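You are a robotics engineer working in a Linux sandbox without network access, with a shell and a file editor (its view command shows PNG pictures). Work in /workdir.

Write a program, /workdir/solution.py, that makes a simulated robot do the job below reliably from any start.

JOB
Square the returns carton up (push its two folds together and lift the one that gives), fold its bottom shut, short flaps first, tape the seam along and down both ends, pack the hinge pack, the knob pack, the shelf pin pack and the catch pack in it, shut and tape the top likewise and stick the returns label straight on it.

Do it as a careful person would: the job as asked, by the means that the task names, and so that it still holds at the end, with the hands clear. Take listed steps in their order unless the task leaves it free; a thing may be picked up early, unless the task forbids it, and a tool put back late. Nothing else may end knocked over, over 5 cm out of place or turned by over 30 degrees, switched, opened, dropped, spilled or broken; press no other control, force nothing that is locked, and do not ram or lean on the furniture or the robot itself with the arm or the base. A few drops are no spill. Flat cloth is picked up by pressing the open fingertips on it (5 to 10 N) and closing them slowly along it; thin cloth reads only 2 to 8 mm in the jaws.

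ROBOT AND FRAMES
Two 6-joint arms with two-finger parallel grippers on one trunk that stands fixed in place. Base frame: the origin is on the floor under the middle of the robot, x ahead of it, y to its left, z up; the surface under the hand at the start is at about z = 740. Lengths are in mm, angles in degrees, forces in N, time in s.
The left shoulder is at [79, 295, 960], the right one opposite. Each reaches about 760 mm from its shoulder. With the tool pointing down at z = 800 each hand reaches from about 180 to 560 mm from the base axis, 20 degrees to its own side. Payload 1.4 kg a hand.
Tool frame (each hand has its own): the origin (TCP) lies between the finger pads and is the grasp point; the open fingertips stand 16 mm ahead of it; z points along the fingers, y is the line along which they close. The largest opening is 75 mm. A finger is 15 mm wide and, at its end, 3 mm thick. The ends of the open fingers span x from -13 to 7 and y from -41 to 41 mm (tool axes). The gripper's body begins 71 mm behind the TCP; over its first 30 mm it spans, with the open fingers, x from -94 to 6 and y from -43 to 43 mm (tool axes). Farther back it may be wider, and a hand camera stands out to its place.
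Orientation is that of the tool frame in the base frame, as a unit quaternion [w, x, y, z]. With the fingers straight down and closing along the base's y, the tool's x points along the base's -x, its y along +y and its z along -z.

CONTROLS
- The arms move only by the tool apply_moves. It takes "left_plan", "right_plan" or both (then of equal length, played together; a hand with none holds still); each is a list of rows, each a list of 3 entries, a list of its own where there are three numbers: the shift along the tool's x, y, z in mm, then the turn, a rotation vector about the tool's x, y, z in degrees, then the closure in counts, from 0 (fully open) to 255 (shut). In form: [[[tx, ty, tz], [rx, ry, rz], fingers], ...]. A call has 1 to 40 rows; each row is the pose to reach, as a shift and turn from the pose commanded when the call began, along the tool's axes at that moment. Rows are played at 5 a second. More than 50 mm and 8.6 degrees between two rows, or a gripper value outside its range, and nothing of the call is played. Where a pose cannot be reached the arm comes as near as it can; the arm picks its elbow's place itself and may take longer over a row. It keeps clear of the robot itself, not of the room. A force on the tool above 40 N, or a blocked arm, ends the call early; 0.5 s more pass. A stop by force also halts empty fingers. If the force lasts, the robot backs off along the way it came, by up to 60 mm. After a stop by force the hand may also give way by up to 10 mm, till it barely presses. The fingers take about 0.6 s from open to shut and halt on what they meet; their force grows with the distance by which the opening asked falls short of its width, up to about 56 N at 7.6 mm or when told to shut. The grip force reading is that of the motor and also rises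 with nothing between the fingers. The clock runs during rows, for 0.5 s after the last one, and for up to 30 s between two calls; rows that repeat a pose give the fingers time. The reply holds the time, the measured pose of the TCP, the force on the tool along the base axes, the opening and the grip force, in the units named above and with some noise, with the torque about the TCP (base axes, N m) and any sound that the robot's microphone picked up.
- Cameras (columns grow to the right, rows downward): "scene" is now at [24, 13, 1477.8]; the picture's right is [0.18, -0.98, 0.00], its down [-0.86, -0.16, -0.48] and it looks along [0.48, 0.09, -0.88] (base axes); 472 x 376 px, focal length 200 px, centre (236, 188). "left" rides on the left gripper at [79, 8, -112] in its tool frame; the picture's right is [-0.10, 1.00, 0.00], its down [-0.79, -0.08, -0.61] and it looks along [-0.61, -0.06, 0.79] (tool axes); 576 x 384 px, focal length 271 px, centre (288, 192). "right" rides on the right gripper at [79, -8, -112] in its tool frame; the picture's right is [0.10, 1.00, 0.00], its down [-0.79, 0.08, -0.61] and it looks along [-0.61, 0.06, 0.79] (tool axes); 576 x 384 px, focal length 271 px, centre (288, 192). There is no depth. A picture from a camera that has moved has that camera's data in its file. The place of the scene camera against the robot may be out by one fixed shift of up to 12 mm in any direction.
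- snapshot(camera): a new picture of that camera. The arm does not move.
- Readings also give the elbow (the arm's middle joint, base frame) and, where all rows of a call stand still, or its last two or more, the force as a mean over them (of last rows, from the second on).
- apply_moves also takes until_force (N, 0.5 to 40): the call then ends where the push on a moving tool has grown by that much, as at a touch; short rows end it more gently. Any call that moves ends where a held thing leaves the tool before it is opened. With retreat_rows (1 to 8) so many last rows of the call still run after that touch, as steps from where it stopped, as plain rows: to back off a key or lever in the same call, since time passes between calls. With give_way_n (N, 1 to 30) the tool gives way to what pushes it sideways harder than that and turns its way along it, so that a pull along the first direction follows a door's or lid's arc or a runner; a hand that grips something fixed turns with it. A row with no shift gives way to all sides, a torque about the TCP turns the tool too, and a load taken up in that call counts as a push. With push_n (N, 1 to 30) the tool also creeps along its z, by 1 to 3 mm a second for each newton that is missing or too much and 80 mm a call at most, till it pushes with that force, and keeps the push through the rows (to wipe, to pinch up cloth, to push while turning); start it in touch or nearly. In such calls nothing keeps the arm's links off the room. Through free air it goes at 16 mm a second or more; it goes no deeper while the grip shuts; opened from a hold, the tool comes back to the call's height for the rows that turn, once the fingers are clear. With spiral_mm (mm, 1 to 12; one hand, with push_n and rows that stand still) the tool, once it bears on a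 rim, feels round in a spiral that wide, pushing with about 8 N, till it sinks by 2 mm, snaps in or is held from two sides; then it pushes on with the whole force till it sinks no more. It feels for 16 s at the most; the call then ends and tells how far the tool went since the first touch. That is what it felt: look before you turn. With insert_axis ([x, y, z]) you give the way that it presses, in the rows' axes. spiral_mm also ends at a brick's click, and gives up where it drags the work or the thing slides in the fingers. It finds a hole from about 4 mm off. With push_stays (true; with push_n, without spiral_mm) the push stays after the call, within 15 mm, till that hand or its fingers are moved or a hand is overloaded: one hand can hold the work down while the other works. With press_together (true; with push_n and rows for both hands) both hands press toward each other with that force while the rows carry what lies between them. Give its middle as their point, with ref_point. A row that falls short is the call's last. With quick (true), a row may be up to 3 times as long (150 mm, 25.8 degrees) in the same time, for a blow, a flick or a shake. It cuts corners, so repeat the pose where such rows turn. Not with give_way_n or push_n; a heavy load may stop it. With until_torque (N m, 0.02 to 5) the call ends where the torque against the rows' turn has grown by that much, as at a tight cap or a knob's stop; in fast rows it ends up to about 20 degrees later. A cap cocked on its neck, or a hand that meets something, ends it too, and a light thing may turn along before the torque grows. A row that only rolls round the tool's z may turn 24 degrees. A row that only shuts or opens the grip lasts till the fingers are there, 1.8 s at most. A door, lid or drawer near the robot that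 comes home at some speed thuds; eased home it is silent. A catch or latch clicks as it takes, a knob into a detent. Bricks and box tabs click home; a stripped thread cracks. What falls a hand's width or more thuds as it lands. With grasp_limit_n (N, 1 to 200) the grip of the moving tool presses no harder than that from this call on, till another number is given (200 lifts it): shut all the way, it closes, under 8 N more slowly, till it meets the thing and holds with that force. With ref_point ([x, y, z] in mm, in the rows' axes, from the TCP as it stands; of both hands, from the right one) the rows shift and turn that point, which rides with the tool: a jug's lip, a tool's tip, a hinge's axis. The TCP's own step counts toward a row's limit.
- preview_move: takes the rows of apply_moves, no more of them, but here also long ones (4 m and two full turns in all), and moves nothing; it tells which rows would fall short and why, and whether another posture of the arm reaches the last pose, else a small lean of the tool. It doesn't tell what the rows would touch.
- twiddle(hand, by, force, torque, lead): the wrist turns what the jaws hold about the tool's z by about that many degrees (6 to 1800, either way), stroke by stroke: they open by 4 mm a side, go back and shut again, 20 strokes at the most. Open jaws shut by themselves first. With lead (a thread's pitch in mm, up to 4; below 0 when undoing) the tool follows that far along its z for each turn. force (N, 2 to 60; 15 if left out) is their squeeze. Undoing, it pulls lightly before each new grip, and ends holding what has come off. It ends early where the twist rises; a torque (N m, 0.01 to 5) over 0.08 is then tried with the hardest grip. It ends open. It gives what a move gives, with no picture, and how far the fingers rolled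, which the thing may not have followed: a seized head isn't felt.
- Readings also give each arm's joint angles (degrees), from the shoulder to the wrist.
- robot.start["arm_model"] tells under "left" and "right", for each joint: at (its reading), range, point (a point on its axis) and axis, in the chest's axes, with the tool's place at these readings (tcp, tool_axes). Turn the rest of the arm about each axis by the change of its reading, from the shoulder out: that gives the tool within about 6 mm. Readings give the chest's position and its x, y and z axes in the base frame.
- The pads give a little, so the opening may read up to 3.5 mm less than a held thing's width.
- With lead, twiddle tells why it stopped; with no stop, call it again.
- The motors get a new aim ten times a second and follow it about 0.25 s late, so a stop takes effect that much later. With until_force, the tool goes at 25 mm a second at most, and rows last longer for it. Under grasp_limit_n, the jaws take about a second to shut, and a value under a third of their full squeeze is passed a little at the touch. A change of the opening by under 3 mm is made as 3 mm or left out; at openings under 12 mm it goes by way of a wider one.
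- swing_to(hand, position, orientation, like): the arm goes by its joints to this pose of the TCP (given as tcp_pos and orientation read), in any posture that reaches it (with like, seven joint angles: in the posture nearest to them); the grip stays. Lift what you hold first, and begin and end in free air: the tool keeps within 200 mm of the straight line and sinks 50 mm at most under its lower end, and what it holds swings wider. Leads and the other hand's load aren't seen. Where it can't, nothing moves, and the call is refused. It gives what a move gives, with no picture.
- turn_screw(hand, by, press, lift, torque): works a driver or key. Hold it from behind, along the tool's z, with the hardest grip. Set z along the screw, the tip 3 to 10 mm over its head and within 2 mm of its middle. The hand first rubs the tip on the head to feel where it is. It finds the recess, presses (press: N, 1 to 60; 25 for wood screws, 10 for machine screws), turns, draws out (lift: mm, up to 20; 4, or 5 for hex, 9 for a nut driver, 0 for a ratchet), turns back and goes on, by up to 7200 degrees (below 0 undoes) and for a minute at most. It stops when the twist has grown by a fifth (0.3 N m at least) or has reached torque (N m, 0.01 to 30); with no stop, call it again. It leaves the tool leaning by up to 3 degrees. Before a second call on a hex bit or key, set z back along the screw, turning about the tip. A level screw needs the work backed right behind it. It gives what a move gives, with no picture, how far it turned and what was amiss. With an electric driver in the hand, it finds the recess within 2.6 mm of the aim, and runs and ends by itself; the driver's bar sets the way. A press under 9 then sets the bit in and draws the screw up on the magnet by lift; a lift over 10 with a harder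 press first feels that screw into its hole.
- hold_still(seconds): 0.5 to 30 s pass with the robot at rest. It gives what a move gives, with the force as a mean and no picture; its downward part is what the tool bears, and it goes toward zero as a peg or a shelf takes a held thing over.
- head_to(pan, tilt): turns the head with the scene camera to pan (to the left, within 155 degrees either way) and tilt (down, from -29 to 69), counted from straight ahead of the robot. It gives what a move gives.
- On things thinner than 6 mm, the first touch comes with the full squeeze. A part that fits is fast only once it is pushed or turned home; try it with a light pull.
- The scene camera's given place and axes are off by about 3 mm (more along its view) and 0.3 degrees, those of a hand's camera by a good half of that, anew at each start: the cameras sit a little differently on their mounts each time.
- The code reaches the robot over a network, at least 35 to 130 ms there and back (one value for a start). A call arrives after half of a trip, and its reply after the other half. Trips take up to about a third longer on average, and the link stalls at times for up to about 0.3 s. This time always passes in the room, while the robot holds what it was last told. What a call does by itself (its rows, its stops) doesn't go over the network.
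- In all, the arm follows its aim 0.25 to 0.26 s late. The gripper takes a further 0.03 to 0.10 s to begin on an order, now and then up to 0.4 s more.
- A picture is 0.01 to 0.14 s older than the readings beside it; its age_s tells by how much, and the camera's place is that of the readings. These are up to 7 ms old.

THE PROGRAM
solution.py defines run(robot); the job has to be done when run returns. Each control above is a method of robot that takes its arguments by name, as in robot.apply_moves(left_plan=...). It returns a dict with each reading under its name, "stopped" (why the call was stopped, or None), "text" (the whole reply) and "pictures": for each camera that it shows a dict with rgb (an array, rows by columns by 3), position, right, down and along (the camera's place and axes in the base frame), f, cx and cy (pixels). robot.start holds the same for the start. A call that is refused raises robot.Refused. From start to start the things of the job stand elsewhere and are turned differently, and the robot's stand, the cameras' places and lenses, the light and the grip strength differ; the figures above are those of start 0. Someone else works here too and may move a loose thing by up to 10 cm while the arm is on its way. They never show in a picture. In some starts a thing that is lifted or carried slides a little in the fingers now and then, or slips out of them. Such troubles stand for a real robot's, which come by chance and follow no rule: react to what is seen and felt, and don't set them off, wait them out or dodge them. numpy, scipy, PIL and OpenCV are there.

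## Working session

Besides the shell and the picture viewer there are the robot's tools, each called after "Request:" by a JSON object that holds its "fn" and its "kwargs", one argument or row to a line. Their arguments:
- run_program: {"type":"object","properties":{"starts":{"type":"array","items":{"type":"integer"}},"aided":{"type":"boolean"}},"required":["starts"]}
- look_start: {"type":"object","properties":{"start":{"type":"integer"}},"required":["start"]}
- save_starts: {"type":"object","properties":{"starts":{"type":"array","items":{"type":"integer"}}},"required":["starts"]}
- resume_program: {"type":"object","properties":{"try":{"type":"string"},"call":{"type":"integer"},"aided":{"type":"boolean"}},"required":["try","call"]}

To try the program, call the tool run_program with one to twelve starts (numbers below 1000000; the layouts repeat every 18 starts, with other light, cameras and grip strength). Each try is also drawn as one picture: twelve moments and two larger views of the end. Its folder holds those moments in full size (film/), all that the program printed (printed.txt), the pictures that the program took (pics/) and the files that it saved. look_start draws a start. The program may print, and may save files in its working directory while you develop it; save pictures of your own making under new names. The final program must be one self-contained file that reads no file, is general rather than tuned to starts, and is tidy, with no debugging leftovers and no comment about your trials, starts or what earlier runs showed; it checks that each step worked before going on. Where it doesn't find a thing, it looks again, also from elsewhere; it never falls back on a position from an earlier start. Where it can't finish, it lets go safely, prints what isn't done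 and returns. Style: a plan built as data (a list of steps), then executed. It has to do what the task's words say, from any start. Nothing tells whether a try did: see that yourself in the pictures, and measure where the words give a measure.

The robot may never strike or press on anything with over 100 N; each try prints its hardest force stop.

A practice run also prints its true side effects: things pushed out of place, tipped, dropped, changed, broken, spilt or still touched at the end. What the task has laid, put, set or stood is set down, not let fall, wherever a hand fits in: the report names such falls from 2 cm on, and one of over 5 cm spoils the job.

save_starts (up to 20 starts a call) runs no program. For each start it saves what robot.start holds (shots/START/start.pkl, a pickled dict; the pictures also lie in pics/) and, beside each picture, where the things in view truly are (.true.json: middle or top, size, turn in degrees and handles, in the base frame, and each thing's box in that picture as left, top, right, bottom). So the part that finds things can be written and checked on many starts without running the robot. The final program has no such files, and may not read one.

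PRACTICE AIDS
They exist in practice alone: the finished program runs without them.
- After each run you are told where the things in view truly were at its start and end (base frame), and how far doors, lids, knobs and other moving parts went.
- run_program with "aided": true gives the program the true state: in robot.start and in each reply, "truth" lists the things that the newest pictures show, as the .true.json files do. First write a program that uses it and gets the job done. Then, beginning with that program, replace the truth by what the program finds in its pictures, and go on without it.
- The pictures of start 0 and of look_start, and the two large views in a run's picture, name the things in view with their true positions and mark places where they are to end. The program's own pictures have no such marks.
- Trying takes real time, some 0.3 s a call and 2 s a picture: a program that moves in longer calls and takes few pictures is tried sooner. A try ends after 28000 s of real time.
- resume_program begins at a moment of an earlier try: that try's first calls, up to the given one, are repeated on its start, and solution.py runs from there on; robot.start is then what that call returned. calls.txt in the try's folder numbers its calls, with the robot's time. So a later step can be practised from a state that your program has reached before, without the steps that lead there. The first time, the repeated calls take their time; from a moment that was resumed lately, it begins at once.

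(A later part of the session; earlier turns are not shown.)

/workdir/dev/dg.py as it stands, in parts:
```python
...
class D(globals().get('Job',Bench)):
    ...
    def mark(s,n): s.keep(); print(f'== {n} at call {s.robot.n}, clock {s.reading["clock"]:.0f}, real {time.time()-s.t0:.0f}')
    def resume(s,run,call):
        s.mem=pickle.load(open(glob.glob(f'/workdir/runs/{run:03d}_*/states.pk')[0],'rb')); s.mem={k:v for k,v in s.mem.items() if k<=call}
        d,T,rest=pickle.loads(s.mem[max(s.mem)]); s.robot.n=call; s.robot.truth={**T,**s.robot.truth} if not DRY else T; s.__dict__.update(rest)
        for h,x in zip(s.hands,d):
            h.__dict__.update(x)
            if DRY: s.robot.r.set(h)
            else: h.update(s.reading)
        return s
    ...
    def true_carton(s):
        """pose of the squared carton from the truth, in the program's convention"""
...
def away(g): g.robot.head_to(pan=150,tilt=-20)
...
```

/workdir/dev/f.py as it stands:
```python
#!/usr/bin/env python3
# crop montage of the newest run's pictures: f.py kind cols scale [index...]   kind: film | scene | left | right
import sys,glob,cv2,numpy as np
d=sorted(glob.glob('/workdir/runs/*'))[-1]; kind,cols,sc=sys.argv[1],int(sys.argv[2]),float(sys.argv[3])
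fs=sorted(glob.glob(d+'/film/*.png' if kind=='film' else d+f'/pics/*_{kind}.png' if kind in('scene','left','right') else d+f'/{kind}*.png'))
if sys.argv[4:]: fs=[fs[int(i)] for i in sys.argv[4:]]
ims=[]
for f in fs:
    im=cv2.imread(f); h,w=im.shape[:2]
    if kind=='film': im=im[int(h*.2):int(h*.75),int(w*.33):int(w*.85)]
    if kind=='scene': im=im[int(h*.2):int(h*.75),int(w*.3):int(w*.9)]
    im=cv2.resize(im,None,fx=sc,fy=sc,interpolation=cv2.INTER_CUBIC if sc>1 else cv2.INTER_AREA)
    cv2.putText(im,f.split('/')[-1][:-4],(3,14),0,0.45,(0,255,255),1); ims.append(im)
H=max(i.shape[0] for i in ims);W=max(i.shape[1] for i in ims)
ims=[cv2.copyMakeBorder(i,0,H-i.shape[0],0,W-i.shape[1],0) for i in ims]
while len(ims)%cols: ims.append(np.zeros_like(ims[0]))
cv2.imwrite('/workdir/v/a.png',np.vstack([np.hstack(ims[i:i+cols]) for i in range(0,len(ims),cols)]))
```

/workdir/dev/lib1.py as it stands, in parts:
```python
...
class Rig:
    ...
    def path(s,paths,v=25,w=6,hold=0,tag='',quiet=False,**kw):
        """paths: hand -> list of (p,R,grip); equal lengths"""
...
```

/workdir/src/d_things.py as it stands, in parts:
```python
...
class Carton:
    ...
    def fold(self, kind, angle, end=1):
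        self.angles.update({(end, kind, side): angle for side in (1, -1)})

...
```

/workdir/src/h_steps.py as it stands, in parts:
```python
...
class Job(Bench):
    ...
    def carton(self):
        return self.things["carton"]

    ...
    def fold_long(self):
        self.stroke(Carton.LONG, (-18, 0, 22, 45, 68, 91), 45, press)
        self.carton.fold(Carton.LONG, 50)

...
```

```bash
cd /workdir; cat src/a_geo.py src/b_arm.py src/c_rig.py
```

```text
import copy
import itertools
import math
import re

import cv2
import numpy as np
from scipy import ndimage, optimize
from scipy.spatial.transform import Rotation

X, Y, Z = np.eye(3)
HANDS = ("left", "right")


class Failure(Exception):
    """A step cannot be completed."""


# ---------------------------------------------------------------- geometry

def vec(*a):
    return np.array(a, float)


def norm(v):
    return np.linalg.norm(v, axis=-1)


def unit(v):
    v = np.asarray(v, float)
    return v / norm(v)[..., None]


def sind(a):
    return np.sin(np.radians(a))


def cosd(a):
    return np.cos(np.radians(a))


def atan2d(y, x):
    return np.degrees(np.arctan2(y, x))


def wrap(a, period=360.0):
    return (a + period / 2) % period - period / 2


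def heading(v):
    return atan2d(v[..., 1], v[..., 0])


def line(a, b, count):
    return np.linspace(np.array(a, float), np.array(b, float), count)


def grid(*ranges):
    """All combinations of the values, as one array for each range."""
    return np.array(list(itertools.product(*ranges)), float).T


def rot(axis, deg):
    x, y, z = unit(axis)
    k = np.array([[0, -z, y], [z, 0, -x], [-y, x, 0]])
    a = np.radians(np.asarray(deg, float))[..., None, None]
    return np.eye(3) + np.sin(a) * k + (1 - np.cos(a)) * (k @ k)


def spin(R, v):
    return (R @ np.asarray(v, float)[..., None])[..., 0]


def rotvec(R):
    return np.degrees(Rotation.from_matrix(R).as_rotvec())


def from_rotvec(v):
    return Rotation.from_rotvec(np.radians(v)).as_matrix()


def axes(z, y):
    """The frame with this z axis whose y axis is nearest to y."""
    z = unit(z)
    x = unit(np.cross(y, z))
    return np.stack(np.broadcast_arrays(x, np.cross(z, x), z), axis=-1)


class Pose:
    """A rigid placement, or an array of them."""

    def __init__(self, p=(0, 0, 0), R=np.eye(3)):
        self.p, self.R = np.array(p, float), np.array(R, float)

    def __matmul__(self, other):
        if isinstance(other, Pose):
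            return Pose(self @ other.p, self.R @ other.R)
        if self.R.ndim == 2:
            return np.asarray(other, float) @ self.R.T + self.p
        return spin(self.R, other) + self.p

    def __add__(self, shift):
        return Pose(self.p + shift, self.R)

    def __sub__(self, shift):
        return Pose(self.p - shift, self.R)

    def __getitem__(self, index):
        shape = np.broadcast_shapes(self.p.shape[:-1], self.R.shape[:-2])
        return Pose(np.broadcast_to(self.p, shape + (3,))[index], np.broadcast_to(self.R, shape + (3, 3))[index])

    @property
    def yaw(self):
        return heading(self.R[..., 0])

    def inv(self):
        back = np.swapaxes(self.R, -1, -2)
        return Pose(-spin(back, self.p), back)

    def turned(self, axis, deg, about):
        R = rot(axis, deg)
        return Pose(about + spin(R, self.p - about), R @ self.R)

    def toward(self, other, part, point=(0, 0, 0)):
        """Part of the way to the other pose; the given point of the frame goes straight."""
        R = self.R @ from_rotvec(rotvec(self.R.T @ other.R) * part)
        return placed(point, (self @ point) * (1 - part) + (other @ point) * part, R)

    def distance(self, other):
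        return norm(self.p - other.p), norm(rotvec(self.R.T @ other.R))


def placed(point, where, R):
    """The pose with orientation R that has its own point at where."""
    return Pose(np.asarray(where, float) - spin(R, point), R)


def level(x, y, z, yaw):
    return Pose(np.stack(np.broadcast_arrays(x, y, z), axis=-1), rot(Z, yaw))


def carried(pose, balls):
    """Balls (x, y, z, radius) that are given in the frame of the pose, or of each of many."""
    points = balls[:, :3] @ np.swapaxes(pose.R, -1, -2) + pose.p[..., None, :]
    return np.concatenate([points, np.broadcast_to(balls[:, 3:], points.shape[:-1] + (1,))], axis=-1)


def apart(a, b):
    """The gap between two sets of balls; a may be an array of sets."""
    square = (a[..., :3] ** 2).sum(-1)[..., None] + (b[:, :3] ** 2).sum(-1) - 2 * a[..., :3] @ b[:, :3].T
    return (np.sqrt(np.maximum(square, 0)) - a[..., 3:] - b[:, 3]).min(axis=(-1, -2))


class Block:
    """An oriented box."""

    def __init__(self, pose, size):
        self.pose, self.half = pose, np.array(size, float) / 2

    def gaps(self, balls):
        d = np.abs(self.pose.inv() @ balls[..., :3]) - self.half
        return norm(np.maximum(d, 0)) + np.minimum(d.max(axis=-1), 0) - balls[..., 3]

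    def balls(self, spacing=25.0):
        """Points that fill the box, in the frame that its pose is given in."""
        points = grid(*[np.linspace(-h, h, 1 + math.ceil(2 * h / spacing)) for h in self.half]).T
        return np.column_stack([self.pose @ points, np.zeros(len(points))])


DOWN = axes(-Z, Y)
from a_geo import *


# ---------------------------------------------------------------- the arms

TIP = vec(-1, 0, 16)
NOSE = vec(7, 0, 16)


def finger_outline():
    """Points on the edges of one finger, whose pad lies in the plane y = 0."""
    levels = [(16, -8, 7, 3), (0, -25, 8, 7), (-20, -45, 9, 14), (-35, -66, 10, 22), (-48, -95, 10, 30),
              (-66, -95, 10, 30)]
    points = []
    for a, b in zip(levels, levels[1:]):
        for z, back, front, thick in line(a, b, 3)[:2]:
            for x in np.linspace(back, front, 2 + int((front - back) / 30)):
                points += [(x, 0, z, 0), (x, thick, z, 0)]
    return np.array(points)


FINGER = finger_outline()
GRIPPER = np.array([(x, y, -78, 8) for x in np.linspace(-86, -2, 5) for y in np.linspace(-37, 37, 4)]
                   + [(-44, 0, z, 30) for z in (-105, -125, -145, -166)] + [(-82, 0, -98, 14)]
                   + [(x, 0, -123, 5) for x in (0, 15, 30, 45, 60)], float)


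class Arm:
    """Closed-form kinematics of one arm. Joint angles are in degrees; arrays of postures are allowed."""
    LOW = vec(-148, -88, 2, -88, 2, -118)
    HIGH = vec(173, 118, 175, 88, 178, 118)
    HUB, UPPER, FORE, CRANK, WRIST = 19.9, 264.1, 252.3, 13.82, 74.0
    TOOL = vec(43.95, 0, 166.3)
    STIFFNESS = vec(200, 350, 280, 20, 15, 12) * 1000 * math.pi / 180

    def __init__(self, hand):
        self.side = 1 if hand == "right" else -1
        self.base = vec(60, -300 * self.side, 959.6)

    def joints(self, q):
        """Shoulder, elbow, wrist pitch joint and wrist centre."""
        out = rot(Z, self.side * q[..., 0])[..., 0]
        pitch = np.cumsum(q[..., 1:4], axis=-1) - (0, self.CRANK, 0)
        points = [self.base + out * self.HUB]
        for k, length in enumerate((self.UPPER, self.FORE, self.WRIST)):
            points.append(points[-1] + length * (out * sind(pitch[..., k, None]) + Z * cosd(pitch[..., k, None])))
        return points

    def forward(self, q):
        s = self.side
        R = (rot(Z, s * q[..., 0]) @ rot(Y, q[..., 1:4].sum(-1) - 180) @ rot(X, s * (90 - q[..., 4]))
             @ DOWN @ rot(Z, s * q[..., 5]))
        return Pose(self.joints(q)[3] + R @ self.TOOL, R)

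    def inverse(self, pose):
        """Joint angles for the pose, and the degrees left to the nearest joint stop."""
        s = self.side
        w = pose.p - pose.R @ self.TOOL - self.base
        swing = heading(w)
        R = rot(Z, -swing) @ pose.R
        yaw = np.degrees(np.arcsin(np.clip(R[..., 1, 2], -1, 1)))
        pitch = atan2d(R[..., 0, 2], R[..., 2, 2]) % 360
        r = norm(w[..., :2]) - self.HUB - self.WRIST * sind(pitch)
        z = w[..., 2] - self.WRIST * cosd(pitch)
        c = (r * r + z * z - self.UPPER ** 2 - self.FORE ** 2) / (2 * self.UPPER * self.FORE)
        bend = np.degrees(np.arccos(np.clip(c, -1, 1)))
        upper = atan2d(r, z) - atan2d(self.FORE * sind(bend), self.UPPER + self.FORE * cosd(bend))
        elbow = bend + self.CRANK
        q = np.stack([s * swing, upper, elbow, pitch - upper - elbow, 90 - s * yaw,
                      s * atan2d(R[..., 1, 0], R[..., 1, 1])], axis=-1)
        return q, self.room(q) - 200 * np.maximum(0, c - 1)

    def room(self, q):
        return np.minimum(np.minimum(q - self.LOW, self.HIGH - q).min(axis=-1), q[..., 2] - self.CRANK - 15)

    def jacobian(self, q, point):
        """Shift of the point (rows 0 to 2) and turn (rows 3 to 5) for a radian of each joint."""
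        s = self.side
        shoulder, elbow, wrist, centre = self.joints(q)
        swing = rot(Z, s * q[0])
        pitch = swing @ Y
        yaw = -s * swing @ rot(Y, q[1] + q[2] + q[3] - 180) @ X
        turns = np.array([s * Z, pitch, pitch, pitch, yaw, s * self.forward(q).R[:, 2]])
        pivots = np.array([self.base, shoulder, elbow, wrist, centre, centre])
        return np.vstack([np.cross(turns, point - pivots).T, turns.T])

    def lead(self, q, point, force):
        """The joint angles by which the aim must lead for the point to exert this force."""
        return self.jacobian(q, point)[:3].T @ force / self.STIFFNESS

    def tool_outline(self, gap):
        finger = FINGER + (0, gap / 2, 0, 0)
        return np.vstack([finger, finger * (1, -1, 1, 1), GRIPPER, [(82, -8 * self.side, -120, 17)]])

    def outline(self, q, tool):
        """Balls that cover the arm's links, after those that ride with the tool."""
        shoulder, elbow, wrist, centre = self.joints(q)
        back = np.cross(rot(Z, self.side * q[..., 0])[..., 1], centre - wrist) / -self.WRIST
        points = np.concatenate([line(shoulder, elbow, 6)[2:], line(elbow, wrist, 8)[1:],
                                 line(wrist + 30 * back, centre + 65 * back, 3), [centre + 35 * back]])
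        points = np.moveaxis(points, 0, -2)
        radii = np.broadcast_to(np.r_[[45] * 4, np.linspace(44, 35, 7), [38] * 3, 32], points.shape[:-1])
        links = np.concatenate([points, radii[..., None]], axis=-1)
        return np.concatenate([carried(self.forward(q), tool), links], axis=-2)
from b_arm import *


# ---------------------------------------------------------------- moving the hands

class Way:
    """A waypoint: tool pose, finger gap, and a force to exert at a point of the tool."""

    def __init__(self, pose=None, gap=None, push=(0, 0, 0), at=(0, 0, 0)):
        self.pose, self.gap = pose, gap
        self.push, self.at = np.array(push, float), np.array(at, float)


class Hand:
    """One arm's readings and command, its joint offsets, and what it holds."""

    def __init__(self, name, reading):
        self.name = name
        self.arm = Arm(name)
        self.offset = np.zeros(6)
        self.held = np.zeros((0, 4))
        self.weight, self.weight_at = 0.0, np.zeros(3)
        self.update(reading)
        self.sent = self.arm.forward(self.q)
        self.aim = Way(self.pose(), 0.0 if self.squeeze > 3 else self.gap)

    def update(self, reading):
        self.q = np.delete(np.array(reading[self.name + "_joint angles"], float), 2)
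        self.gap = reading[self.name + "_finger_gap"]
        self.squeeze = reading[self.name + "_finger_force"]
        self.force = np.array(reading[self.name + "_contact_force"], float)

    def pose(self):
        return self.arm.forward(self.q + self.offset)

    def tool(self, gap=None, touching=False):
        """Balls round the tool and its load. For work by touch, the fingertips may come closer."""
        balls = self.arm.tool_outline(self.gap if gap is None else gap)
        if touching:
            balls[:, 3] -= np.maximum(0, 16 - 0.3 * (TIP[2] - balls[:, 2]))
        return np.vstack([balls, self.held])

    def outline(self, pose=None, gap=None):
        q = self.q + self.offset if pose is None else self.arm.inverse(pose)[0]
        return self.arm.outline(q, self.tool(gap))

    def command(self, way):
        """The pose that the motors have to aim at for the waypoint, with the push and the load's sag."""
        q = self.arm.inverse(way.pose)[0]
        lead = self.arm.lead(q, way.pose @ way.at, way.push)
        lead += self.arm.lead(q, way.pose @ self.weight_at, Z * self.weight)
        return self.arm.forward(np.clip(q - self.offset + lead, Arm.LOW + 0.5, Arm.HIGH - 0.5))


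class Rig:
    """Moves the hands through true poses, allowing for joint offsets and soft joints."""

    def __init__(self, robot):
        self.robot = robot
        self.reading = robot.start
        self.left, self.right = self.hands = [Hand(name, robot.start) for name in HANDS]

    def take(self, reading):
        self.reading = reading
        for hand in self.hands:
            hand.update(reading)
        return reading

    def other(self, hand):
        return self.right if hand is self.left else self.left

    def go(self, hand, *ways, **options):
        return self.move({hand: ways}, **options)

    def move(self, paths, step=30.0, turn=7.0, rest=0, **options):
        """Plays one list of waypoints for each hand given, all equally long. False if it was stopped."""
        last = {hand: hand.aim for hand in paths}
        rows = {hand: [] for hand in paths}
        for stage in zip(*paths.values()):
            goal, count = {}, 1
            for hand, way in zip(paths, stage):
                a, way = last[hand], way if isinstance(way, Way) else Way(way)
                at = way.at if way.at.any() or not a.push.any() else a.at
                goal[hand] = b = Way(a.pose if way.pose is None else way.pose,
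                                     a.gap if way.gap is None else way.gap, way.push, at)
                shift, angle = a.pose.distance(b.pose)
                shift = max(shift, norm(a.pose @ at - b.pose @ at)) + 2.5 * norm(b.push - a.push)
                count = max(count, math.ceil(shift / step - 1e-6), math.ceil(angle / turn - 1e-6))
            for hand in paths:
                a, b = last[hand], goal[hand]
                rows[hand] += [Way(a.pose.toward(b.pose, part, b.at), b.gap, a.push + (b.push - a.push) * part, b.at)
                               for part in np.arange(1, count + 1) / count]
            last = goal
        return self.play({hand: ways + ways[-1:] * rest for hand, ways in rows.items()}, options)

    def play(self, rows, options):
        queue, before = [], {hand: hand.sent for hand in rows}
        for ways in zip(*rows.values()):
            poses = {hand: hand.command(way) for hand, way in zip(rows, ways)}
            sizes = [before[hand].distance(poses[hand]) for hand in rows]
            count = max(1, max(math.ceil(max(shift / 48, angle / 8.3)) for shift, angle in sizes))
            queue += [{hand: (before[hand].toward(poses[hand], k / count), way) for hand, way in zip(rows, ways)}
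                      for k in range(1, count + 1)]
            before = poses
        while queue:
            count = 1
            while count < min(40, len(queue)) and all(
                    hand.sent.distance(queue[count][hand][0])[1] < 160 for hand in rows):
                count += 1
            part, queue = queue[:count], queue[count:]
            plans = {}
            for hand in rows:
                steps = [(hand.sent.inv() @ row[hand][0], row[hand][1].gap) for row in part]
                plans[hand.name + "_plan"] = [[pose.p.tolist(), rotvec(pose.R).tolist(), 255 * (1 - gap / 75)]
                                              for pose, gap in steps]
            self.take(self.robot.apply_moves(**plans, **options))
            if self.reading["stopped"] or "out of reach" in self.reading["text"]:
                self.halted(part)
                return False
            for hand in rows:
                hand.sent, hand.aim = part[-1][hand]
        return True

    def halted(self, rows):
        """After a stop the command is the measured pose, or lies on the path as far as the tool got."""
        text = self.reading["stopped"] or self.reading["text"]
        found = re.search(r"row (\d+)", text)
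        rows = rows[:int(found.group(1))] if found else rows
        for hand in rows[0]:
            now = hand.arm.forward(hand.q)
            path = [(hand.sent, hand.aim)] + [row[hand] for row in rows]
            tries = [(a[0].toward(b[0], part), a[1], b[1], part)
                     for a, b in list(zip(path, path[1:]))[-6:] for part in np.linspace(0, 1, 11)]
            sent, a, b, part = min(tries, key=lambda t: np.dot(t[0].distance(now), (1, 2)))
            hand.sent, hand.aim = sent, Way(a.pose.toward(b.pose, part), b.gap, b.push, b.at)
            if "now the measured" in text:
                hand.sent, hand.aim = now, Way(hand.pose(), b.gap)
```

```bash
cd /workdir; cat src/d_things.py src/e_plan.py
```

```text
from c_rig import *


# ---------------------------------------------------------------- the things of the job

TABLE = 740.0
FIXTURES = [Block(Pose((600, 0, TABLE - 50)), (1000, 2400, 100)),
            Block(Pose((30, 0, 885)), (250, 810, 30)),
            Block(Pose((15, 5, 1200)), (100, 100, 640))]


class Thing:
    """A rigid thing: its pose, and boxes (middle, size) in its own frame."""

    def __init__(self, pose, boxes):
        self.pose, self.boxes = pose, boxes

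    def blocks(self, pose=None):
        return [Block((pose or self.pose) @ Pose(middle), size) for middle, size in self.boxes]

    def balls(self, pose):
        return np.vstack([block.balls() for block in self.blocks(pose)])


class Gun(Thing):
    """x runs from the handle to the roller, and z is up while the gun lies on its side plate."""
    ROLLER, ROLLER_RADIUS = vec(141, -50.5, 0), 12.0
    HEIGHT, WEIGHT, BALANCE = 29.0, 5.0, vec(10, -5, 0)

    def __init__(self, pose):
        super().__init__(pose, [((-90, -18.5, 0), (129, 22, 34)), ((36, 9, 0), (109, 72, 58)),
                                ((36, 9, 0), (72, 109, 58)), ((108, -22, 0), (36, 50, 58)),
                                ((141, -45, 0), (24, 35, 58))])


class Carton:
    """x runs along the seam, z toward the upper end; the origin is midway between the walls.

    lean is the angle by which it is out of square, with the wall at +y shifted toward +x."""
    LENGTH, WIDTH, HEIGHT, FLAP = 228.0, 168.0, 106.0, 81.0
    SHORT, LONG = 0, 1
    SPAN = (150, 216)

    def __init__(self, pose, lean=0.0):
        self.pose, self.lean = pose, lean
        self.flat = False
        self.angles = {key: 0.0 for key in itertools.product((1, -1), (self.SHORT, self.LONG), (1, -1))}

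    def at(self, pose):
        twin = copy.deepcopy(self)
        twin.pose = pose
        return twin

    def wall(self, kind, side):
        """A wall's frame: the origin is in its middle, x is the carton's z, z its outward normal."""
        slanted = rot(Z, -self.lean)
        out = side * (slanted @ X, Y)[kind]
        middle = side * (110 * X, slanted @ Y * 80)[kind] + 2 * out
        return self.pose @ Pose(middle, np.column_stack([Z, np.cross(out, Z), out]))

    def flap(self, end, kind, side, angle=None):
        """A flap's frame: the origin is mid-hinge, x runs out along it, z is its outward normal."""
        angle = self.angles[end, kind, side] if angle is None else angle
        return self.wall(kind, side) @ Pose(X * end * (49, 53)[kind], rot(Z, 90 - 90 * end) @ rot(Y, angle))

    def fold(self, kind, angle, end=1):
        self.angles.update({(end, kind, side): angle for side in (1, -1)})

    def blocks(self, *without):
        if self.flat:
            return [Block(self.pose, (382, 268, 12))]
        walls = [Block(self.wall(kind, side), ((98, 164, 4), (106, 224, 4))[kind])
                 for kind in (self.SHORT, self.LONG) for side in (1, -1)]
        return walls + [Block(self.flap(*key) @ Pose(X * self.FLAP / 2), (self.FLAP, self.SPAN[key[1]], 4))
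                        for key in self.angles if key not in without]
from d_things import *


# ---------------------------------------------------------------- planning

FAR = 40.0


def clearance(balls, blocks, others=None):
    """The least gap, up to FAR, between each set of balls and the blocks or other balls."""
    flat = balls.reshape(-1, 4)
    gaps = np.full(len(flat), FAR)
    low, high = flat[:, :3] - flat[:, 3:] - FAR, flat[:, :3] + flat[:, 3:] + FAR

    def near(a, b):
        return np.flatnonzero(((high > a) & (low < b)).all(axis=1))

    for block in blocks:
        reach = np.abs(block.pose.R) @ block.half
        some = near(block.pose.p - reach, block.pose.p + reach)
        gaps[some] = np.minimum(gaps[some], block.gaps(flat[some]))
    for part in np.array_split(others, 4) if others is not None else ():
        some = near((part[:, :3] - part[:, 3:]).min(axis=0), (part[:, :3] + part[:, 3:]).max(axis=0))
        gaps[some] = np.minimum(gaps[some], apart(flat[some, None], part))
    return gaps.reshape(balls.shape[:-1]).min(axis=-1)


def strain(room, gap):
    """The cost of a posture that is short of joint room or of clearance."""
    return np.maximum(0, 18 - room) ** 2 / 8 + np.maximum(0, 16 - gap) ** 2 / 4 + 1e3 * ((room < 3) | (gap < 2))


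class Stage:
    """Tool poses that would all do at one moment, with a cost for each and what is in the way then.

    The hand must also have room when it is moved by each of the shifts."""

    def __init__(self, poses, cost, blocks, gap=0.0, others=None, shifts=()):
        self.poses, self.cost, self.blocks, self.gap, self.others = poses[:], cost, blocks, gap, others
        self.shifts = [np.zeros(3), *shifts]


def choose(hand, stages, keep=250, smooth=1.0):
    """The best pose of each stage, such that the arm moves little between them, and the worst cost."""
    layers = []
    for stage in stages:
        q, room = map(np.array, zip(*[hand.arm.inverse(stage.poses + shift) for shift in stage.shifts]))
        cost = stage.cost + strain(room.min(axis=0), FAR)
        best = np.argsort(cost)[:keep * 3]
        balls = hand.arm.outline(q[:, best], hand.tool(stage.gap, touching=True))
        cost = cost[best] + strain(90, clearance(balls, stage.blocks, stage.others).min(axis=0))
        order = np.argsort(cost)[:keep]
        layers.append((best[order], q[0, best[order]], cost[order]))
    total, back = layers[0][2], []
    for (_, before, _), (_, q, cost) in zip(layers, layers[1:]):
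        sums = total + smooth * ((q[:, None] - before) ** 2).sum(-1) / 100
        back.append(sums.argmin(axis=1))
        total = cost + sums.min(axis=1)
    picks = [total.argmin()]
    for links in reversed(back):
        picks.insert(0, links[picks[0]])
    return ([stage.poses[layer[0][k]] for stage, layer, k in zip(stages, layers, picks)],
            max(layer[2][k] for layer, k in zip(layers, picks)))


def choose_all(hand, stages, keep=300):
    """The one index that suits all the stages best, as for a grip that is kept, and its cost."""
    postures = [[hand.arm.inverse(stage.poses + shift) for shift in stage.shifts] for stage in stages]
    rooms = [np.min([room for _, room in shifted], axis=0) for shifted in postures]
    cost = sum(stage.cost for stage in stages) + strain(np.min(rooms, axis=0), FAR)
    best = np.argsort(cost)[:keep]
    gaps = [clearance(hand.arm.outline(q[best], hand.tool(stage.gap, touching=True)), stage.blocks, stage.others)
            for stage, shifted in zip(stages, postures) for q, _ in shifted]
    cost = cost[best] + strain(90, np.min(gaps, axis=0))
    return best[cost.argmin()], cost.min()


def route(hand, goal, tool, blocks, others):
    """Postures that lead from the hand's aim to the goal posture, clear of everything; None if none is found."""
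    arm = hand.arm
    start = arm.inverse(hand.aim.pose)[0]
    ends = arm.outline(np.array([start, goal]), tool)
    slack = clearance(ends, blocks, others)
    if slack[1] < 1 or arm.room(goal) < 1:
        return None

    def length(a, b):
        return np.abs((a - b) * (1.5, 1.5, 1.2, 1, 1, 0.8)).max(axis=-1) + 0.1 * norm(a - b)

    def free(q, wanted):
        balls = arm.outline(q, tool)
        moved = norm(balls[:, None, :, :3] - ends[..., :3])[..., :len(tool)].mean(axis=-1)
        need = np.minimum(wanted, (slack - 1 + 0.15 * moved).min(axis=1))
        return clearance(balls, blocks, others) >= need

    def joined(a, b, wanted):
        return free(line(a, b, 3 + int(length(a, b) / 4))[1:-1], wanted).all()

    rng = np.random.default_rng(0)
    for wanted, count in ((25, 150), (25, 500), (12, 500), (4, 500)):
        if joined(start, goal, wanted):
            return [goal]
        vias = start + (goal - start) * rng.uniform(0, 1, (count, 1))
        vias += (rng.normal(size=(count, 6)) * (20, 20, 25, 30, 25, 25) - (0, 18, 5, 0, 0, 0)) * rng.uniform(
            0.2, 1.3, (count, 1))
        vias = vias[arm.room(vias) > 8]
        vias = vias[free(vias, wanted + 10)]
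        outward, inward = [], []
        for via in vias[np.argsort(length(start, vias) + length(vias, goal))][:count // 6]:
            first, second = joined(start, via, wanted), joined(via, goal, wanted)
            if first and second:
                return [via, goal]
            outward += [via] * bool(first)
            inward += [via] * bool(second)
        pairs = sorted(itertools.product(outward, inward),
                       key=lambda p: length(start, p[0]) + length(*p) + length(p[1], goal))
        for a, b in pairs[:40]:
            if joined(a, b, wanted):
                return [a, b, goal]
    return None


class Bench(Rig):
    """The robot with what it knows of the things before it."""

    def __init__(self, robot):
        super().__init__(robot)
        self.things = {}

    def blocks(self, *without):
        return FIXTURES + [block for name, thing in self.things.items() if name not in without
                           for block in thing.blocks()]

    def plan(self, hand, stages, what, **options):
        poses, cost = choose(hand, stages, **options)
        if cost >= 1e3:
            raise Failure(f"the {hand.name} hand has no room to {what}")
        return poses

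    def plan_grip(self, stages, what, hands=None):
        """The hand and its poses that suit all the stages best."""
        (index, cost), hand = min(((choose_all(hand, stages), hand) for hand in hands or self.hands),
                                  key=lambda option: option[0][1])
        if cost >= 1e3:
            raise Failure(f"no hand has room to {what}")
        return hand, [stage.poses[index] for stage in stages]

    def travel(self, hand, pose, gap=None, rest=2, without=()):
        """Takes the hand to the pose through free air."""
        gap = hand.aim.gap if gap is None else gap
        tool = hand.tool(max(gap, hand.gap))
        postures = route(hand, hand.arm.inverse(pose)[0], tool, self.blocks(*without), self.other(hand).outline())
        if postures is None:
            raise Failure(f"no free way for the {hand.name} hand")
        ways, before = [], hand.arm.inverse(hand.aim.pose)[0]
        for q in postures:
            poses = hand.arm.forward(line(before, q, 60))
            steps = [poses[k].distance(poses[k + 1]) for k in range(59)]
            count = math.ceil(max(np.max(steps, axis=0) * 59 / (40, 8)) + 0.01)
            ways += [Way(hand.arm.forward(posture), gap) for posture in line(before, q, count + 1)[1:]]
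            ways += ways[-1:] * (rest if q is postures[-1] else 1)
            before = q
        if not self.play({hand: ways}, {}):
            raise Failure(f"the {hand.name} hand was stopped on its way")
```

```bash
cd /workdir; cat src/h_steps.py; cat dev/dg.py
```

```text
from e_plan import *


# ---------------------------------------------------------------- the steps of the job

def leaning(toward, deg, side):
    """The tool points down, its tip leaning toward a direction; the fingers close along side."""
    return axes(-Z * cosd(deg) + unit(toward) * sind(deg), side)


def attitudes():
    """Tool orientations all over the lower hemisphere and a little beyond."""
    ways = [(lean, swing, roll) for lean in range(0, 101, 10)
            for swing in np.linspace(0, 360, max(1, round(30 * sind(lean))), endpoint=False)
            for roll in range(0, 360, 15)]
    lean, swing, roll = np.array(ways).T
    return rot(Z, swing) @ rot(Y, -lean) @ rot(Z, roll - swing) @ DOWN


ATTITUDES = attitudes()
RAMP, RAMP_POINT = unit((1, 0, 1)), vec(-31, 0, -6)
TIP_CORNERS = np.array([(x, y, 16.0) for x in (-8, 7) for y in (-3, 3)])


def touching(spot, normal, R):
    """Tool poses that put the shut fingertips on a spot of a face."""
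    depth = -(((TIP_CORNERS - TIP) @ np.swapaxes(R, -1, -2)) @ normal).min(axis=-1)
    return placed(TIP, spot + depth[..., None] * normal, R)


def slant(R, normal):
    """The angle between the fingers and the way into a face."""
    return np.degrees(np.arccos(np.clip(-R[..., 2] @ normal, -1, 1)))


FINGER_EDGES = np.vstack([line((a, y * 3, 16), (b, y * 14, -20), 13) for a, b in ((-8, -45), (7, 9)) for y in (1, -1)])


def press(flap, angle, reach=58.0):
    """Poses, their costs and the force with which shut fingers push on a flap's face, or hook over its edge."""
    points = (FINGER_EDGES - TIP) @ np.swapaxes(flap.R.T @ ATTITUDES, -1, -2)
    over = points[..., 0] < Carton.FLAP - reach
    depth = -np.where(over, points[..., 2], 0).min(axis=1)
    good = (depth < 28) & (slant(ATTITUDES, flap.R[:, 2]) < 115)
    R, depth = ATTITUDES[good], depth[good]
    poses = placed(TIP, flap @ (vec(reach, 0, 2) + depth[:, None] * Z), R)
    force = -flap.R[:, 2] * np.interp(angle, (0, 40), (100, 320)) / reach
    return poses, slant(R, flap.R[:, 2]) ** 2 / 400, force


def wedge(flap, angle):
    """The same for the slanted backs of the fingers bearing down on its edge, which pins the carton to the table."""
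    inward = flap.R[:, 0] * sind(angle) - flap.R[:, 2] * cosd(angle)
    ramp, best = ATTITUDES @ RAMP, min(22, 72 - angle)
    slope = atan2d(ramp[:, 2], ramp @ inward)
    good = (np.abs(slope - best) < 10) & (ramp @ inward > 0.6)
    R, ramp, slope = ATTITUDES[good], ramp[good], slope[good, None]
    normal = Z * cosd(slope) - inward * sind(slope)
    edge = flap @ (X * Carton.FLAP) + Z * Carton.FLAP * (1 - cosd(min(angle, 0)))
    lift = 9 * np.abs((R[..., 1] * normal).sum(-1, keepdims=True)) + 1
    cost = (slope[:, 0] - best) ** 2 / 20 + 20 * (ramp @ flap.R[:, 1]) ** 2 + 20 * R[:, 2, 1] ** 2
    return placed(RAMP_POINT, edge + normal * lift, R), cost, inward * 1.6 - Z * 3.5


class Job(Bench):
    CARRY_GRIP = Pose((-68, -18.5, -2), rot(Y, -25) @ DOWN)
    WORK_GRIP = Pose((-52, -18.5, -2), rot(Y, -5) @ rot(Z, 180) @ DOWN)

    @property
    def carton(self):
        return self.things["carton"]

    # ------------------------------------------------------------ the tape gun

    def take_gun(self, grip):
        hand, gun = self.right, self.things["gun"]
        pose = gun.pose @ grip
        self.travel(hand, pose + Z * 70, 60)
        self.go(hand, pose + Z * 35, pose, step=12, rest=3)
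        self.go(hand, Way(gap=0), rest=3)
        self.grip, self.gun = grip, self.things.pop("gun")
        hand.held = gun.balls(grip.inv())
        hand.weight, hand.weight_at = Gun.WEIGHT, grip.inv() @ Gun.BALANCE
        self.go(hand, pose + Z * 20, pose + Z * 70, step=10, rest=1)

    def lay_gun(self, place):
        hand, pose = self.right, place @ self.grip
        self.travel(hand, pose + Z * 60)
        self.go(hand, pose + Z * 10, step=15, rest=1)
        hand.held, hand.weight = np.zeros((0, 4)), 0.0
        self.go(hand, pose + Z * 5, pose, step=3, rest=2)
        self.go(hand, Way(gap=50), rest=3)
        self.go(hand, pose + Z * 70, step=20)
        self.gun.pose, self.things["gun"] = place, self.gun

    # ------------------------------------------------------------ squaring

    def square(self, shift=12):
        left, right, flat = self.left, self.right, self.carton.pose
        u = flat.R[:, 0]
        near, far = flat.p - u * 190 + Z * (743.5 - flat.p[2]), flat.p + u * 190 + Z * (743.5 - flat.p[2])
        back, edge = vec(-1, -3, 16), vec(-1, 7.5, 16)

        def stop(off, up=0, force=0):
            return Way(placed(back, near - u * off + Z * (up - 3), leaning(u, 35, -u)), 0, u * force, back)

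        def lift(angle, off=0, up=0, force=0, down=0):
            spot = far + u * (off + 160 * (cosd(angle) - 1)) + Z * (up + 160 * sind(angle))
            way = -u * cosd(0.42 * angle) - Z * sind(0.42 * angle)
            R = leaning(-u, np.interp(angle, (20, 88), (35, 15)), -u)
            return Way(placed(edge, spot, R), 9, way * force - Z * down, edge)

        self.travel(left, stop(12, 60).pose, 0, rest=0)
        self.travel(right, lift(2, 10, 60).pose, 9, rest=0)
        self.move({left: [stop(12, 25)], right: [lift(2, 10, 25)]}, rest=2)
        self.move({left: [stop(12), stop(-4), stop(0, 0, 9)],
                   right: [lift(2, 10, -4), lift(2, -4, -4), lift(2, 0, -4, 9)]}, step=4, rest=2)
        for angle, force in ((8, 14), (8, 22), (14, 18), (25, 13), (40, 9), (55, 6), (70, 5), (86, 4)):
            self.move({left: [stop(0, 0, 0.9 * force)], right: [lift(angle, 0, 0, force)]}, step=6, rest=1)
            self.watch(angle)
        self.move({left: [stop(-shift, 0, 3)] * 3,
                   right: [lift(86, shift, 0, 4), lift(95, shift, -1, 3, 1), lift(105, shift, -2, 2, 4)]}, step=10, rest=1)
        self.go(left, stop(25 - shift, 5), stop(60 - shift, 160), stop(120 - shift, 200))
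        self.watch(105)
        self.go(right, *[lift(angle, shift, -2, 0, 5) for angle in np.linspace(105, 136, 6)], step=8, rest=10)
        self.watch(136)
        self.go(right, *[lift(angle, shift, -1) for angle in np.linspace(136, 100, 7)], lift(90, shift, 4),
                lift(80, shift, 8), lift(70, shift, 15), lift(70, shift + 15, 60), step=10, rest=1)
        self.carton.flat = False
        self.carton.pose, self.carton.lean = Pose(near + u * (shift + 112) + Z * 79, flat.R @ rot(X, 90)), 0

    # ------------------------------------------------------------ turning the carton

    def stand_up(self, goal, drag=0.0):
        """Takes the lying carton by the flap on top of its near end and stands it at the goal, that end up.

        Dragging it along its seam as it lands takes out what it leans."""
        carton, key = self.carton, (1, Carton.LONG, 1)
        hinge = carton.pose.inv() @ carton.flap(*key).p
        start, end, yaw = carton.pose @ hinge, goal @ hinge, carton.pose.yaw
        early = end + goal.R[:, 0] * drag
        first, along, slew, side = grid((0, 10, 20, 30), range(-60, 61, 30), range(-70, 71, 10), (1, -1))
        path = [(start + Z * 8, 2, yaw, -first), (start + Z * 50, 17, yaw, -0.7 * first),
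                (vec(*start[:2], TABLE + 250), 45, yaw, -0.4 * first - 3), (early + Z * 62, 72, goal.yaw, -6),
                (early + Z * 34, 85, goal.yaw, -6), (early + Z * 2, 90, goal.yaw, 15), (end + Z * 2, 90, goal.yaw, 15),
                (end, 90, goal.yaw, 0)]
        grips = placed(TIP, (Carton.FLAP - 24) * X + along[:, None] * Y, rot(Z, slew) @ axes(-X, side[:, None] * Z))
        stages = []
        for point, angle, turn, bend in path:
            twin = carton.at(placed(hinge, point, rot(Z, turn) @ rot(X, 90 - angle)))
            stages.append(Stage(twin.flap(*key, bend) @ grips, 0, self.blocks("carton") + twin.blocks(key)))
        before = carton.pose.R[:, 2] * 40
        level_with = stages[0].poses + Z * (start[2] - stages[0].poses.p[:, 2:])
        stages.insert(0, Stage(level_with, first ** 2 / 60 + along ** 2 / 300 + slew ** 2 / 600, self.blocks(), 54,
                               shifts=[before]))
        stages.append(Stage(stages[-1].poses + Z * 60, 0, self.blocks("carton") + twin.blocks(), 40))
        hand, poses = self.plan_grip(stages, "stand the carton up")
        self.travel(hand, poses[0] + before, 54)
        self.go(hand, poses[0], step=12, rest=2)
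        self.go(hand, Way(gap=24), Way(poses[1], 0), step=6, rest=4)
        self.watch("pinched")
        hand.weight = 1.9
        self.go(hand, *poses[2:6], step=14, turn=5, rest=3)
        self.watch("up")
        hand.weight = 0.0
        for pose in poses[6:9]:
            self.go(hand, pose, step=6, turn=4, rest=2)
            self.watch("down")
        self.go(hand, Way(gap=40), rest=4)
        self.go(hand, poses[9], step=15, rest=1)
        carton.pose = goal

    def tip_over(self, grip, goal, squeeze=7.0, bias=0.0):
        """Gives the carton a quarter turn away from the robot, between two fingertips on its end walls.

        grip: how far the fingertips are beyond and above its middle; goal: its level frame afterwards."""
        carton = self.carton
        start, yaw = carton.pose, carton.pose.yaw
        upright = rot(Z, -yaw) @ start.R
        axis = upright.T @ vec(0, *grip)
        corners = np.vstack([block.balls(1000)[:, :3] for block in Carton.blocks(carton)])
        corners = start.inv() @ corners - axis
        end = goal @ (rot(X, -90) @ upright @ axis)
        frames = []
        for angle, part, air in ((0, 0, 0), (15, 0, 0), (35, 0, 0), (55, 0.1, 0), (70, 0.4, 4), (80, 0.7, 8),
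                                 (90, 1, 18), (90, 1, 0)):
            R = rot(Z, yaw + wrap(goal.yaw - yaw) * part) @ rot(X, -angle) @ upright
            where = (start @ axis) * (1 - part) + end * part
            where[2] = TABLE + air - (corners @ R.T)[:, 2].min()
            frames.append((angle, placed(axis, where, R)))
        roll, nose, side = grid(range(-70, 181, 10), (2, 8, 14, 20), (-8, -4, 0, 4, 8))
        ways = {}
        for hand, sign in ((self.left, -1), (self.right, 1)):
            stages, spots = [], []
            for angle, frame in frames:
                carton.pose = frame
                inward = -sign * frame.R[:, 0]
                R = (rot(Z, frame.yaw) @ rot(X, -roll) @ axes(-sign * X, sign * Z)
                     @ rot(Y, -nose) @ rot(X, side))
                spots.append((frame @ (axis + X * sign * 114 + upright.T @ Z * sign * bias), inward))
                cost = (nose - 10) ** 2 / 30 + side ** 2 / 15 + (roll - 10 - 0.8 * angle) ** 2 / 800
                stages.append(Stage(touching(spots[-1][0], -inward, R), cost, self.blocks(),
                                    shifts=[-25 * inward] * (frame is frames[0][1] or frame is frames[-1][1])))
            poses = self.plan(hand, stages, "turn the carton")
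            ways[hand] = [Way(pose, 0, inward * squeeze, TIP) for pose, (_, inward) in zip(poses, spots)]
        carton.pose = start

        def loose(index, off):
            return {hand: [Way(path[index].pose - unit(path[index].push) * off, 0, at=TIP)]
                    for hand, path in ways.items()}

        for hand, path in loose(0, 25).items():
            self.travel(hand, path[0].pose, 0, rest=0)
        self.move(loose(0, 12), rest=3)
        self.move({hand: loose(0, 0)[hand] + path[:1] for hand, path in ways.items()}, step=5, rest=2)
        self.watch("squeezed")
        for k in range(1, 7):
            self.move({hand: path[k:k + 1] for hand, path in ways.items()}, step=10, turn=4, rest=1)
            self.watch(f"turn{k}")
        self.move({hand: path[7:] for hand, path in ways.items()}, step=5, rest=2)
        self.move({hand: loose(-1, 0)[hand] + loose(-1, 25)[hand] for hand in ways}, step=8)
        carton.pose = frames[-1][1]

    # ------------------------------------------------------------ folding flaps

    def flap_path(self, hand, kind, side, angles, contact, beside=None):
        """Waypoints for the shut fingers as they fold a flap of the upper end through the angles."""
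        carton, stages, forces = self.carton, [], []
        beyond = Block(carton.pose @ Pose((-hand.arm.side * (205, 250)[kind], 0, 300)), (400, 900, 400))
        for k, angle in enumerate(angles):
            twin = carton.at(carton.pose)
            twin.fold(kind, max(angle, carton.angles[1, kind, side]))
            poses, cost, force = contact(twin.flap(1, kind, side, angle), angle)
            others = beside and self.other(hand).outline(beside[k].pose, 0)
            stages.append(Stage(poses, cost, self.blocks("carton") + twin.blocks() + [beyond] * (not beside), 0, others))
            forces.append(force * (k > 1))
        return [Way(pose, 0, force, TIP) for pose, force in zip(self.plan(hand, stages, "fold the flaps"), forces)]

    def stroke(self, kind, angles, back, contact):
        """Both hands push a pair of flaps through the angles, come back to one of them, and lift off."""
        side = (-1, 1)[kind]
        first = self.flap_path(self.left, kind, side, angles, contact)
        paths = {self.left: first, self.right: self.flap_path(self.right, kind, -side, angles, contact, first)}
        for hand, path in paths.items():
            self.travel(hand, path[0].pose, 0, rest=0)
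        for k in range(1, len(angles)):
            self.move({hand: path[k:k + 1] for hand, path in paths.items()}, step=10, rest=1)
            self.watch(angles[k])
        k = angles.index(back)
        self.move({hand: [Way(way.pose, at=TIP) for way in path[:k - 1:-1]] + [path[k].pose + Z * 35]
                   for hand, path in paths.items()}, step=10)
        self.watch("off")

    def fold_short(self):
        self.stroke(Carton.SHORT, (-20, 0, 22, 44, 66), 22, wedge)
        self.carton.fold(Carton.SHORT, 33)
        self.stroke(Carton.SHORT, (12, 33, 55, 80, 100, 120, 142), 80, press)
        self.carton.fold(Carton.SHORT, 84)

    def fold_long(self):
        self.stroke(Carton.LONG, (-18, 0, 22, 45, 68, 91), 45, press)
        self.carton.fold(Carton.LONG, 50)

    def hold_flap(self, hand, side, end):
        """Pinches an upright long flap near one of its ends."""
        key = (1, Carton.LONG, side)
        flap = self.carton.flap(*key)
        along, slew, face = grid((45, 60, 75), range(-60, 61, 10), (1, -1))
        spots = (Carton.FLAP - 26) * X + along[:, None] * Y * np.sign(end * flap.R[:, 1] @ self.carton.pose.R[:, 0])
        poses = flap @ placed(TIP, spots, rot(Z, slew) @ axes(-X, face[:, None] * Z))
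        beyond = Block(self.carton.pose @ Pose((-end * 220, 0, 300)), (400, 900, 400))
        stage = Stage(poses, (along - 65) ** 2 / 200 + slew ** 2 / 300,
                      self.blocks("carton") + self.carton.blocks(key) + [beyond], 40, shifts=[-45 * poses.R[..., 2]])
        pose, = self.plan(hand, [stage], "hold the carton")
        self.travel(hand, pose @ Pose(-45 * Z), 44)
        self.go(hand, pose, step=12, rest=2)
        self.go(hand, Way(gap=0), rest=4)

    def let_go(self, hand):
        self.go(hand, Way(gap=36), rest=4)
        self.go(hand, hand.aim.pose @ Pose(-45 * Z), step=15)

    def standby(self, hand):
        side = hand.arm.side
        return placed(TIP, self.carton.pose @ vec(side * 220, 0, 0) * (1, 1, 0) + Z * 1040,
                      leaning(self.carton.pose.p - hand.arm.base - Z * (self.carton.pose.p[2] - hand.arm.base[2]), 30, Y))

    def watch(self, tag):
        pass
# debugging layer over the tidy sources
import sys,pickle,os,time,glob,builtins
sys.path.insert(0,'/workdir/src')
import importlib
for _m in sorted(glob.glob('/workdir/src/?_*.py')): _last=importlib.import_module(os.path.basename(_m)[:-3]); globals().update({k:v for k,v in vars(_last).items() if not k.startswith('__')})
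import e_plan
DRY=os.environ.get('DRY')
def log(*a,**k):
    with open('log.txt','a') as f: builtins.print(*a,file=f)
if not DRY: print=log
np.set_printoptions(precision=1,suppress=True,linewidth=220)
OFF={5:{'left':[0.91,0.16,-0.5,-2.56,0.75,-1.13],'right':[-0.06,0.21,-0.22,-1.66,1.66,-1.18]}}
I=lambda v:' '.join('%.0f'%x for x in v)
class Spy:
    def __init__(s,robot):
        s.r=robot; s.start=robot.start; s.Refused=robot.Refused; s.n=0; s.truth={}; s.fresh={}; s.note(robot.start)
    def note(s,r):
        if r.get('truth') is not None: s.fresh={t['name']:t for t in r['truth']}; s.truth.update(s.fresh)
    def __getattr__(s,name):
        def f(**kw):
            r=getattr(s.r,name)(**kw)
            if name!='preview_move': s.n+=1
            s.note(r); return r
        return f
class D(globals().get('Job',Bench)):
    verbose=False; abort=True; mem={}
    def __init__(s,robot,off=None):
        super().__init__(Spy(robot)); s.t0=time.time()
        if off:
            for h in s.hands: h.offset=np.array(OFF[off][h.name],float); h.aim.pose=h.pose()
    def keep(s):
        if DRY: return
        s.mem[s.robot.n]=pickle.dumps(([h.__dict__ for h in s.hands],s.robot.truth,{k:v for k,v in s.__dict__.items() if k not in('robot','hands','left','right','reading','t0','mem','verbose')})); pickle.dump(s.mem,open('states.pk','wb'))
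    def mark(s,n): s.keep(); print(f'== {n} at call {s.robot.n}, clock {s.reading["clock"]:.0f}, real {time.time()-s.t0:.0f}')
    def resume(s,run,call):
        s.mem=pickle.load(open(glob.glob(f'/workdir/runs/{run:03d}_*/states.pk')[0],'rb')); s.mem={k:v for k,v in s.mem.items() if k<=call}
        d,T,rest=pickle.loads(s.mem[max(s.mem)]); s.robot.n=call; s.robot.truth={**T,**s.robot.truth} if not DRY else T; s.__dict__.update(rest)
        for h,x in zip(s.hands,d):
            h.__dict__.update(x)
            if DRY: s.robot.r.set(h)
            else: h.update(s.reading)
        return s
    def play(s,rows,options):
        for hand,ws in rows.items():
            m=min(hand.arm.inverse(w.pose)[1] for w in ws)
            if m<2: print('  !! room',hand.name,round(m,1))
        ok=super().play(rows,options)
        if s.verbose or not ok:
            for hand in rows: s.show(hand)
        known=('clock','left_','right_','chest','head pan','left joints','right joints','stopped','stops so far')
        ex=[l for l in s.reading['text'].split('\n') if l and not l.startswith(known)]
        if ex or not ok: print('    TEXT',s.robot.n,ex,(s.reading['stopped'] or '')[:300])
        s.keep()
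        if not ok and s.abort and not any(k.startswith('until') for k in options): raise SystemExit('stopped')
        return ok
    def plan(s,hand,stages,what,**o):
        poses,cost=choose(hand,stages,**o)
        if cost>25 or DRY:
            r=[hand.arm.inverse(p) for p in poses]
            c=[clearance(hand.arm.outline(q,hand.tool(st.gap,True)),st.blocks,st.others) for (q,_),st in zip(r,stages)]
            print(f'  plan {hand.name[0]} {what}: cost {cost:.0f} room {I([x[1] for x in r])} clear {I(c)}')
        if cost>=1e3: raise Failure(f"the {hand.name} hand has no room to {what}")
        return poses
    def plan_grip(s,stages,what,hands=None):
        for hand in hands or s.hands:
            i,cost=choose_all(hand,stages)
            al=[((st.poses+sh)[i],st) for st in stages for sh in st.shifts]
            r=[hand.arm.inverse(p) for p,st in al]
            c=[clearance(hand.arm.outline(q,hand.tool(st.gap,True)),st.blocks,st.others) for (q,_),(_,st) in zip(r,al)]
            print(f'  grip {hand.name[0]} {what}: cost {cost:.0f} room {I([x[1] for x in r])} clear {I(c)} z0 {I(stages[0].poses[i].R[:,2]*10)} y0 {I(stages[0].poses[i].R[:,1]*10)} q {I(r[0][0])} .. {I(r[-1][0])}')
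        return super().plan_grip(stages,what,hands)
    def show(s,hand):
        p=hand.pose(); a=hand.aim.pose
        print(f"[{s.robot.n}] {hand.name[0]} p={I(p.p)} e={I(p.p-a.p)}|{I(rotvec(p.R@a.R.T))} F={I(hand.force)} g={hand.gap:.0f}/{hand.squeeze:.0f} q={I(hand.q)}")
    def snap(s,c,name=None):
        P=dict(s.robot.snapshot(camera=c)['pictures'][c]); P['truth']=s.robot.fresh; P['cam']=c; P['q']={h.name:h.q.copy() for h in s.hands}; P['gap']={h.name:h.gap for h in s.hands}
        if name and not DRY: cv2.imwrite(name+'.png',P['rgb'][:,:,::-1]); pickle.dump(P,open(name+'.pkl','wb'))
        return P
    def state(s,tag='',name=None):
        if DRY: return
        s.snap('scene',name); T=s.robot.fresh
        ab=lambda k:''.join(w[0] for w in k.split()[2:]).replace('f','F',1 if k.split()[2]=='front' else 0)
        print('   ##',s.robot.n,tag,' '.join(f"{ab(k)}={t['now']:.0f}" for k,t in sorted(T.items()) if 'now' in t and abs(t['now'])>1.5 and k.split()[2:]not in(['back','wall'],['right','wall'])),
              *[f"{k[8:] if k.startswith('returns') else k}:{I(t.get('centre',t.get('top')))} y{t['yaw']:.0f} t{t.get('tilt')}" for k,t in T.items() if 'now' not in t and not any(w in k for w in('pack','label','leaflet','inside'))])
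    def from_truth(s):
        T=s.robot.truth
        for k,t in T.items():
            if k.endswith('pack'): s.things[k]=Thing(level(*t['centre'],t['yaw']),[((0,0,0),t['size'])])
        t=T['label feeder']; s.things['feeder']=Thing(level(*t['centre'],t['yaw']),[((0,0,0),(120,118,76)),((0,-26,38),(76,114,2))])
        t=T['returns carton']; c=Carton(level(*t['centre'][:2],746,t['yaw'])@Pose((80,0,0))); c.flat=True; s.things['carton']=c
        s.things['gun']=Gun(level(398,-488,769,-16))
        s.things['leaflet']=Thing(level(745,-219,873,-85),[((0,0,0),(380,110,270))])
    def true_carton(s):
        """pose of the squared carton from the truth, in the program's convention"""
        if DRY: return s.things['carton'].pose
        s.snap('scene'); T=s.robot.fresh
        W={k.split()[2]:t for k,t in T.items() if k.endswith('wall')}
        old=s.things['carton'].pose; out=[]
        for k,t in W.items():
            c,z=vec(*t['centre']),unit(vec(*t['axis'])); e=unit(vec(*t['pivot'])-c)
            if k=='back': u=e; m=c-82*rot(z,180-t['now'])@u
            else: d=e if k=='left' else -e; u=rot(z,-t['now'])@d; m=c+(112 if k=='left' else -112)*u
            out.append((m,u,z))
        if not out: print('   (walls unseen)'); return old
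        m,x,z=np.mean(out,axis=0)
        t=list(W.items())[0]; lw=180-t[1]['now'] if t[0]=='back' else t[1]['now']; s.lw=lw
        if {'left','right'}<=set(W): x=vec(*W['right']['centre'])-vec(*W['left']['centre'])
        z=z*np.sign(z@old.R[:,2]+1e-6); x=x*np.sign(x@old.R[:,0])
        P=Pose(m,axes(z,np.cross(z,x))); k,t=list(W.items())[0]; c=vec(*t['centre']); e=unit(vec(*t['pivot'])-c)
        if k!='back': s.things['carton'].lean=atan2d(e@P.R[:,0]*np.sign(e@P.R[:,1]),abs(e@P.R[:,1]))
        return P
def away(g): g.robot.head_to(pan=150,tilt=-20)
def _watch(s,tag):
    if DRY: return
    P=s.true_carton(); T=s.robot.fresh
    print('   ##',s.robot.n,tag,'mid',I(P.p),'yaw %.0f'%P.yaw,'z',I(P.R[:,2]*100),'dz %.0f'%(P.R[2,0]*224),'lw',T.get('returns carton left wall',{}).get('now'),'F',I(s.left.force),'|',I(s.right.force),' '.join(''.join(w[0] for w in k.split()[2:4]).replace('f','F')+'=%.0f'%v['now'] for k,v in sorted(T.items()) if 'flap' in k and abs(v['now'])>4))
D.watch=_watch
```

```bash
cd /workdir; cat > solution.py <<'E'
import sys; sys.path.insert(0,'/workdir/dev')
from dg import *
def run(robot):
    g=D(robot,5).resume(56,100)
    g.carton.pose=g.true_carton(); g.carton.fold(0,80)
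    g.fold_long(); g.mark('long')
    away(g)
E
./dr; python3 dev/f.py film 4 0.5 | tail -3; ls runs | tail -3
```

```text
  plan l fold the flaps: cost 13 room 15 19 26 28 21 24 clear 31 15 16 16 16 15
  plan r fold the flaps: cost 6 room 20 22 24 33 42 39 clear 35 16 16 16 16 16
== long at call 108, clock 21, real 4
054_start5
055_start5
056_start5
```

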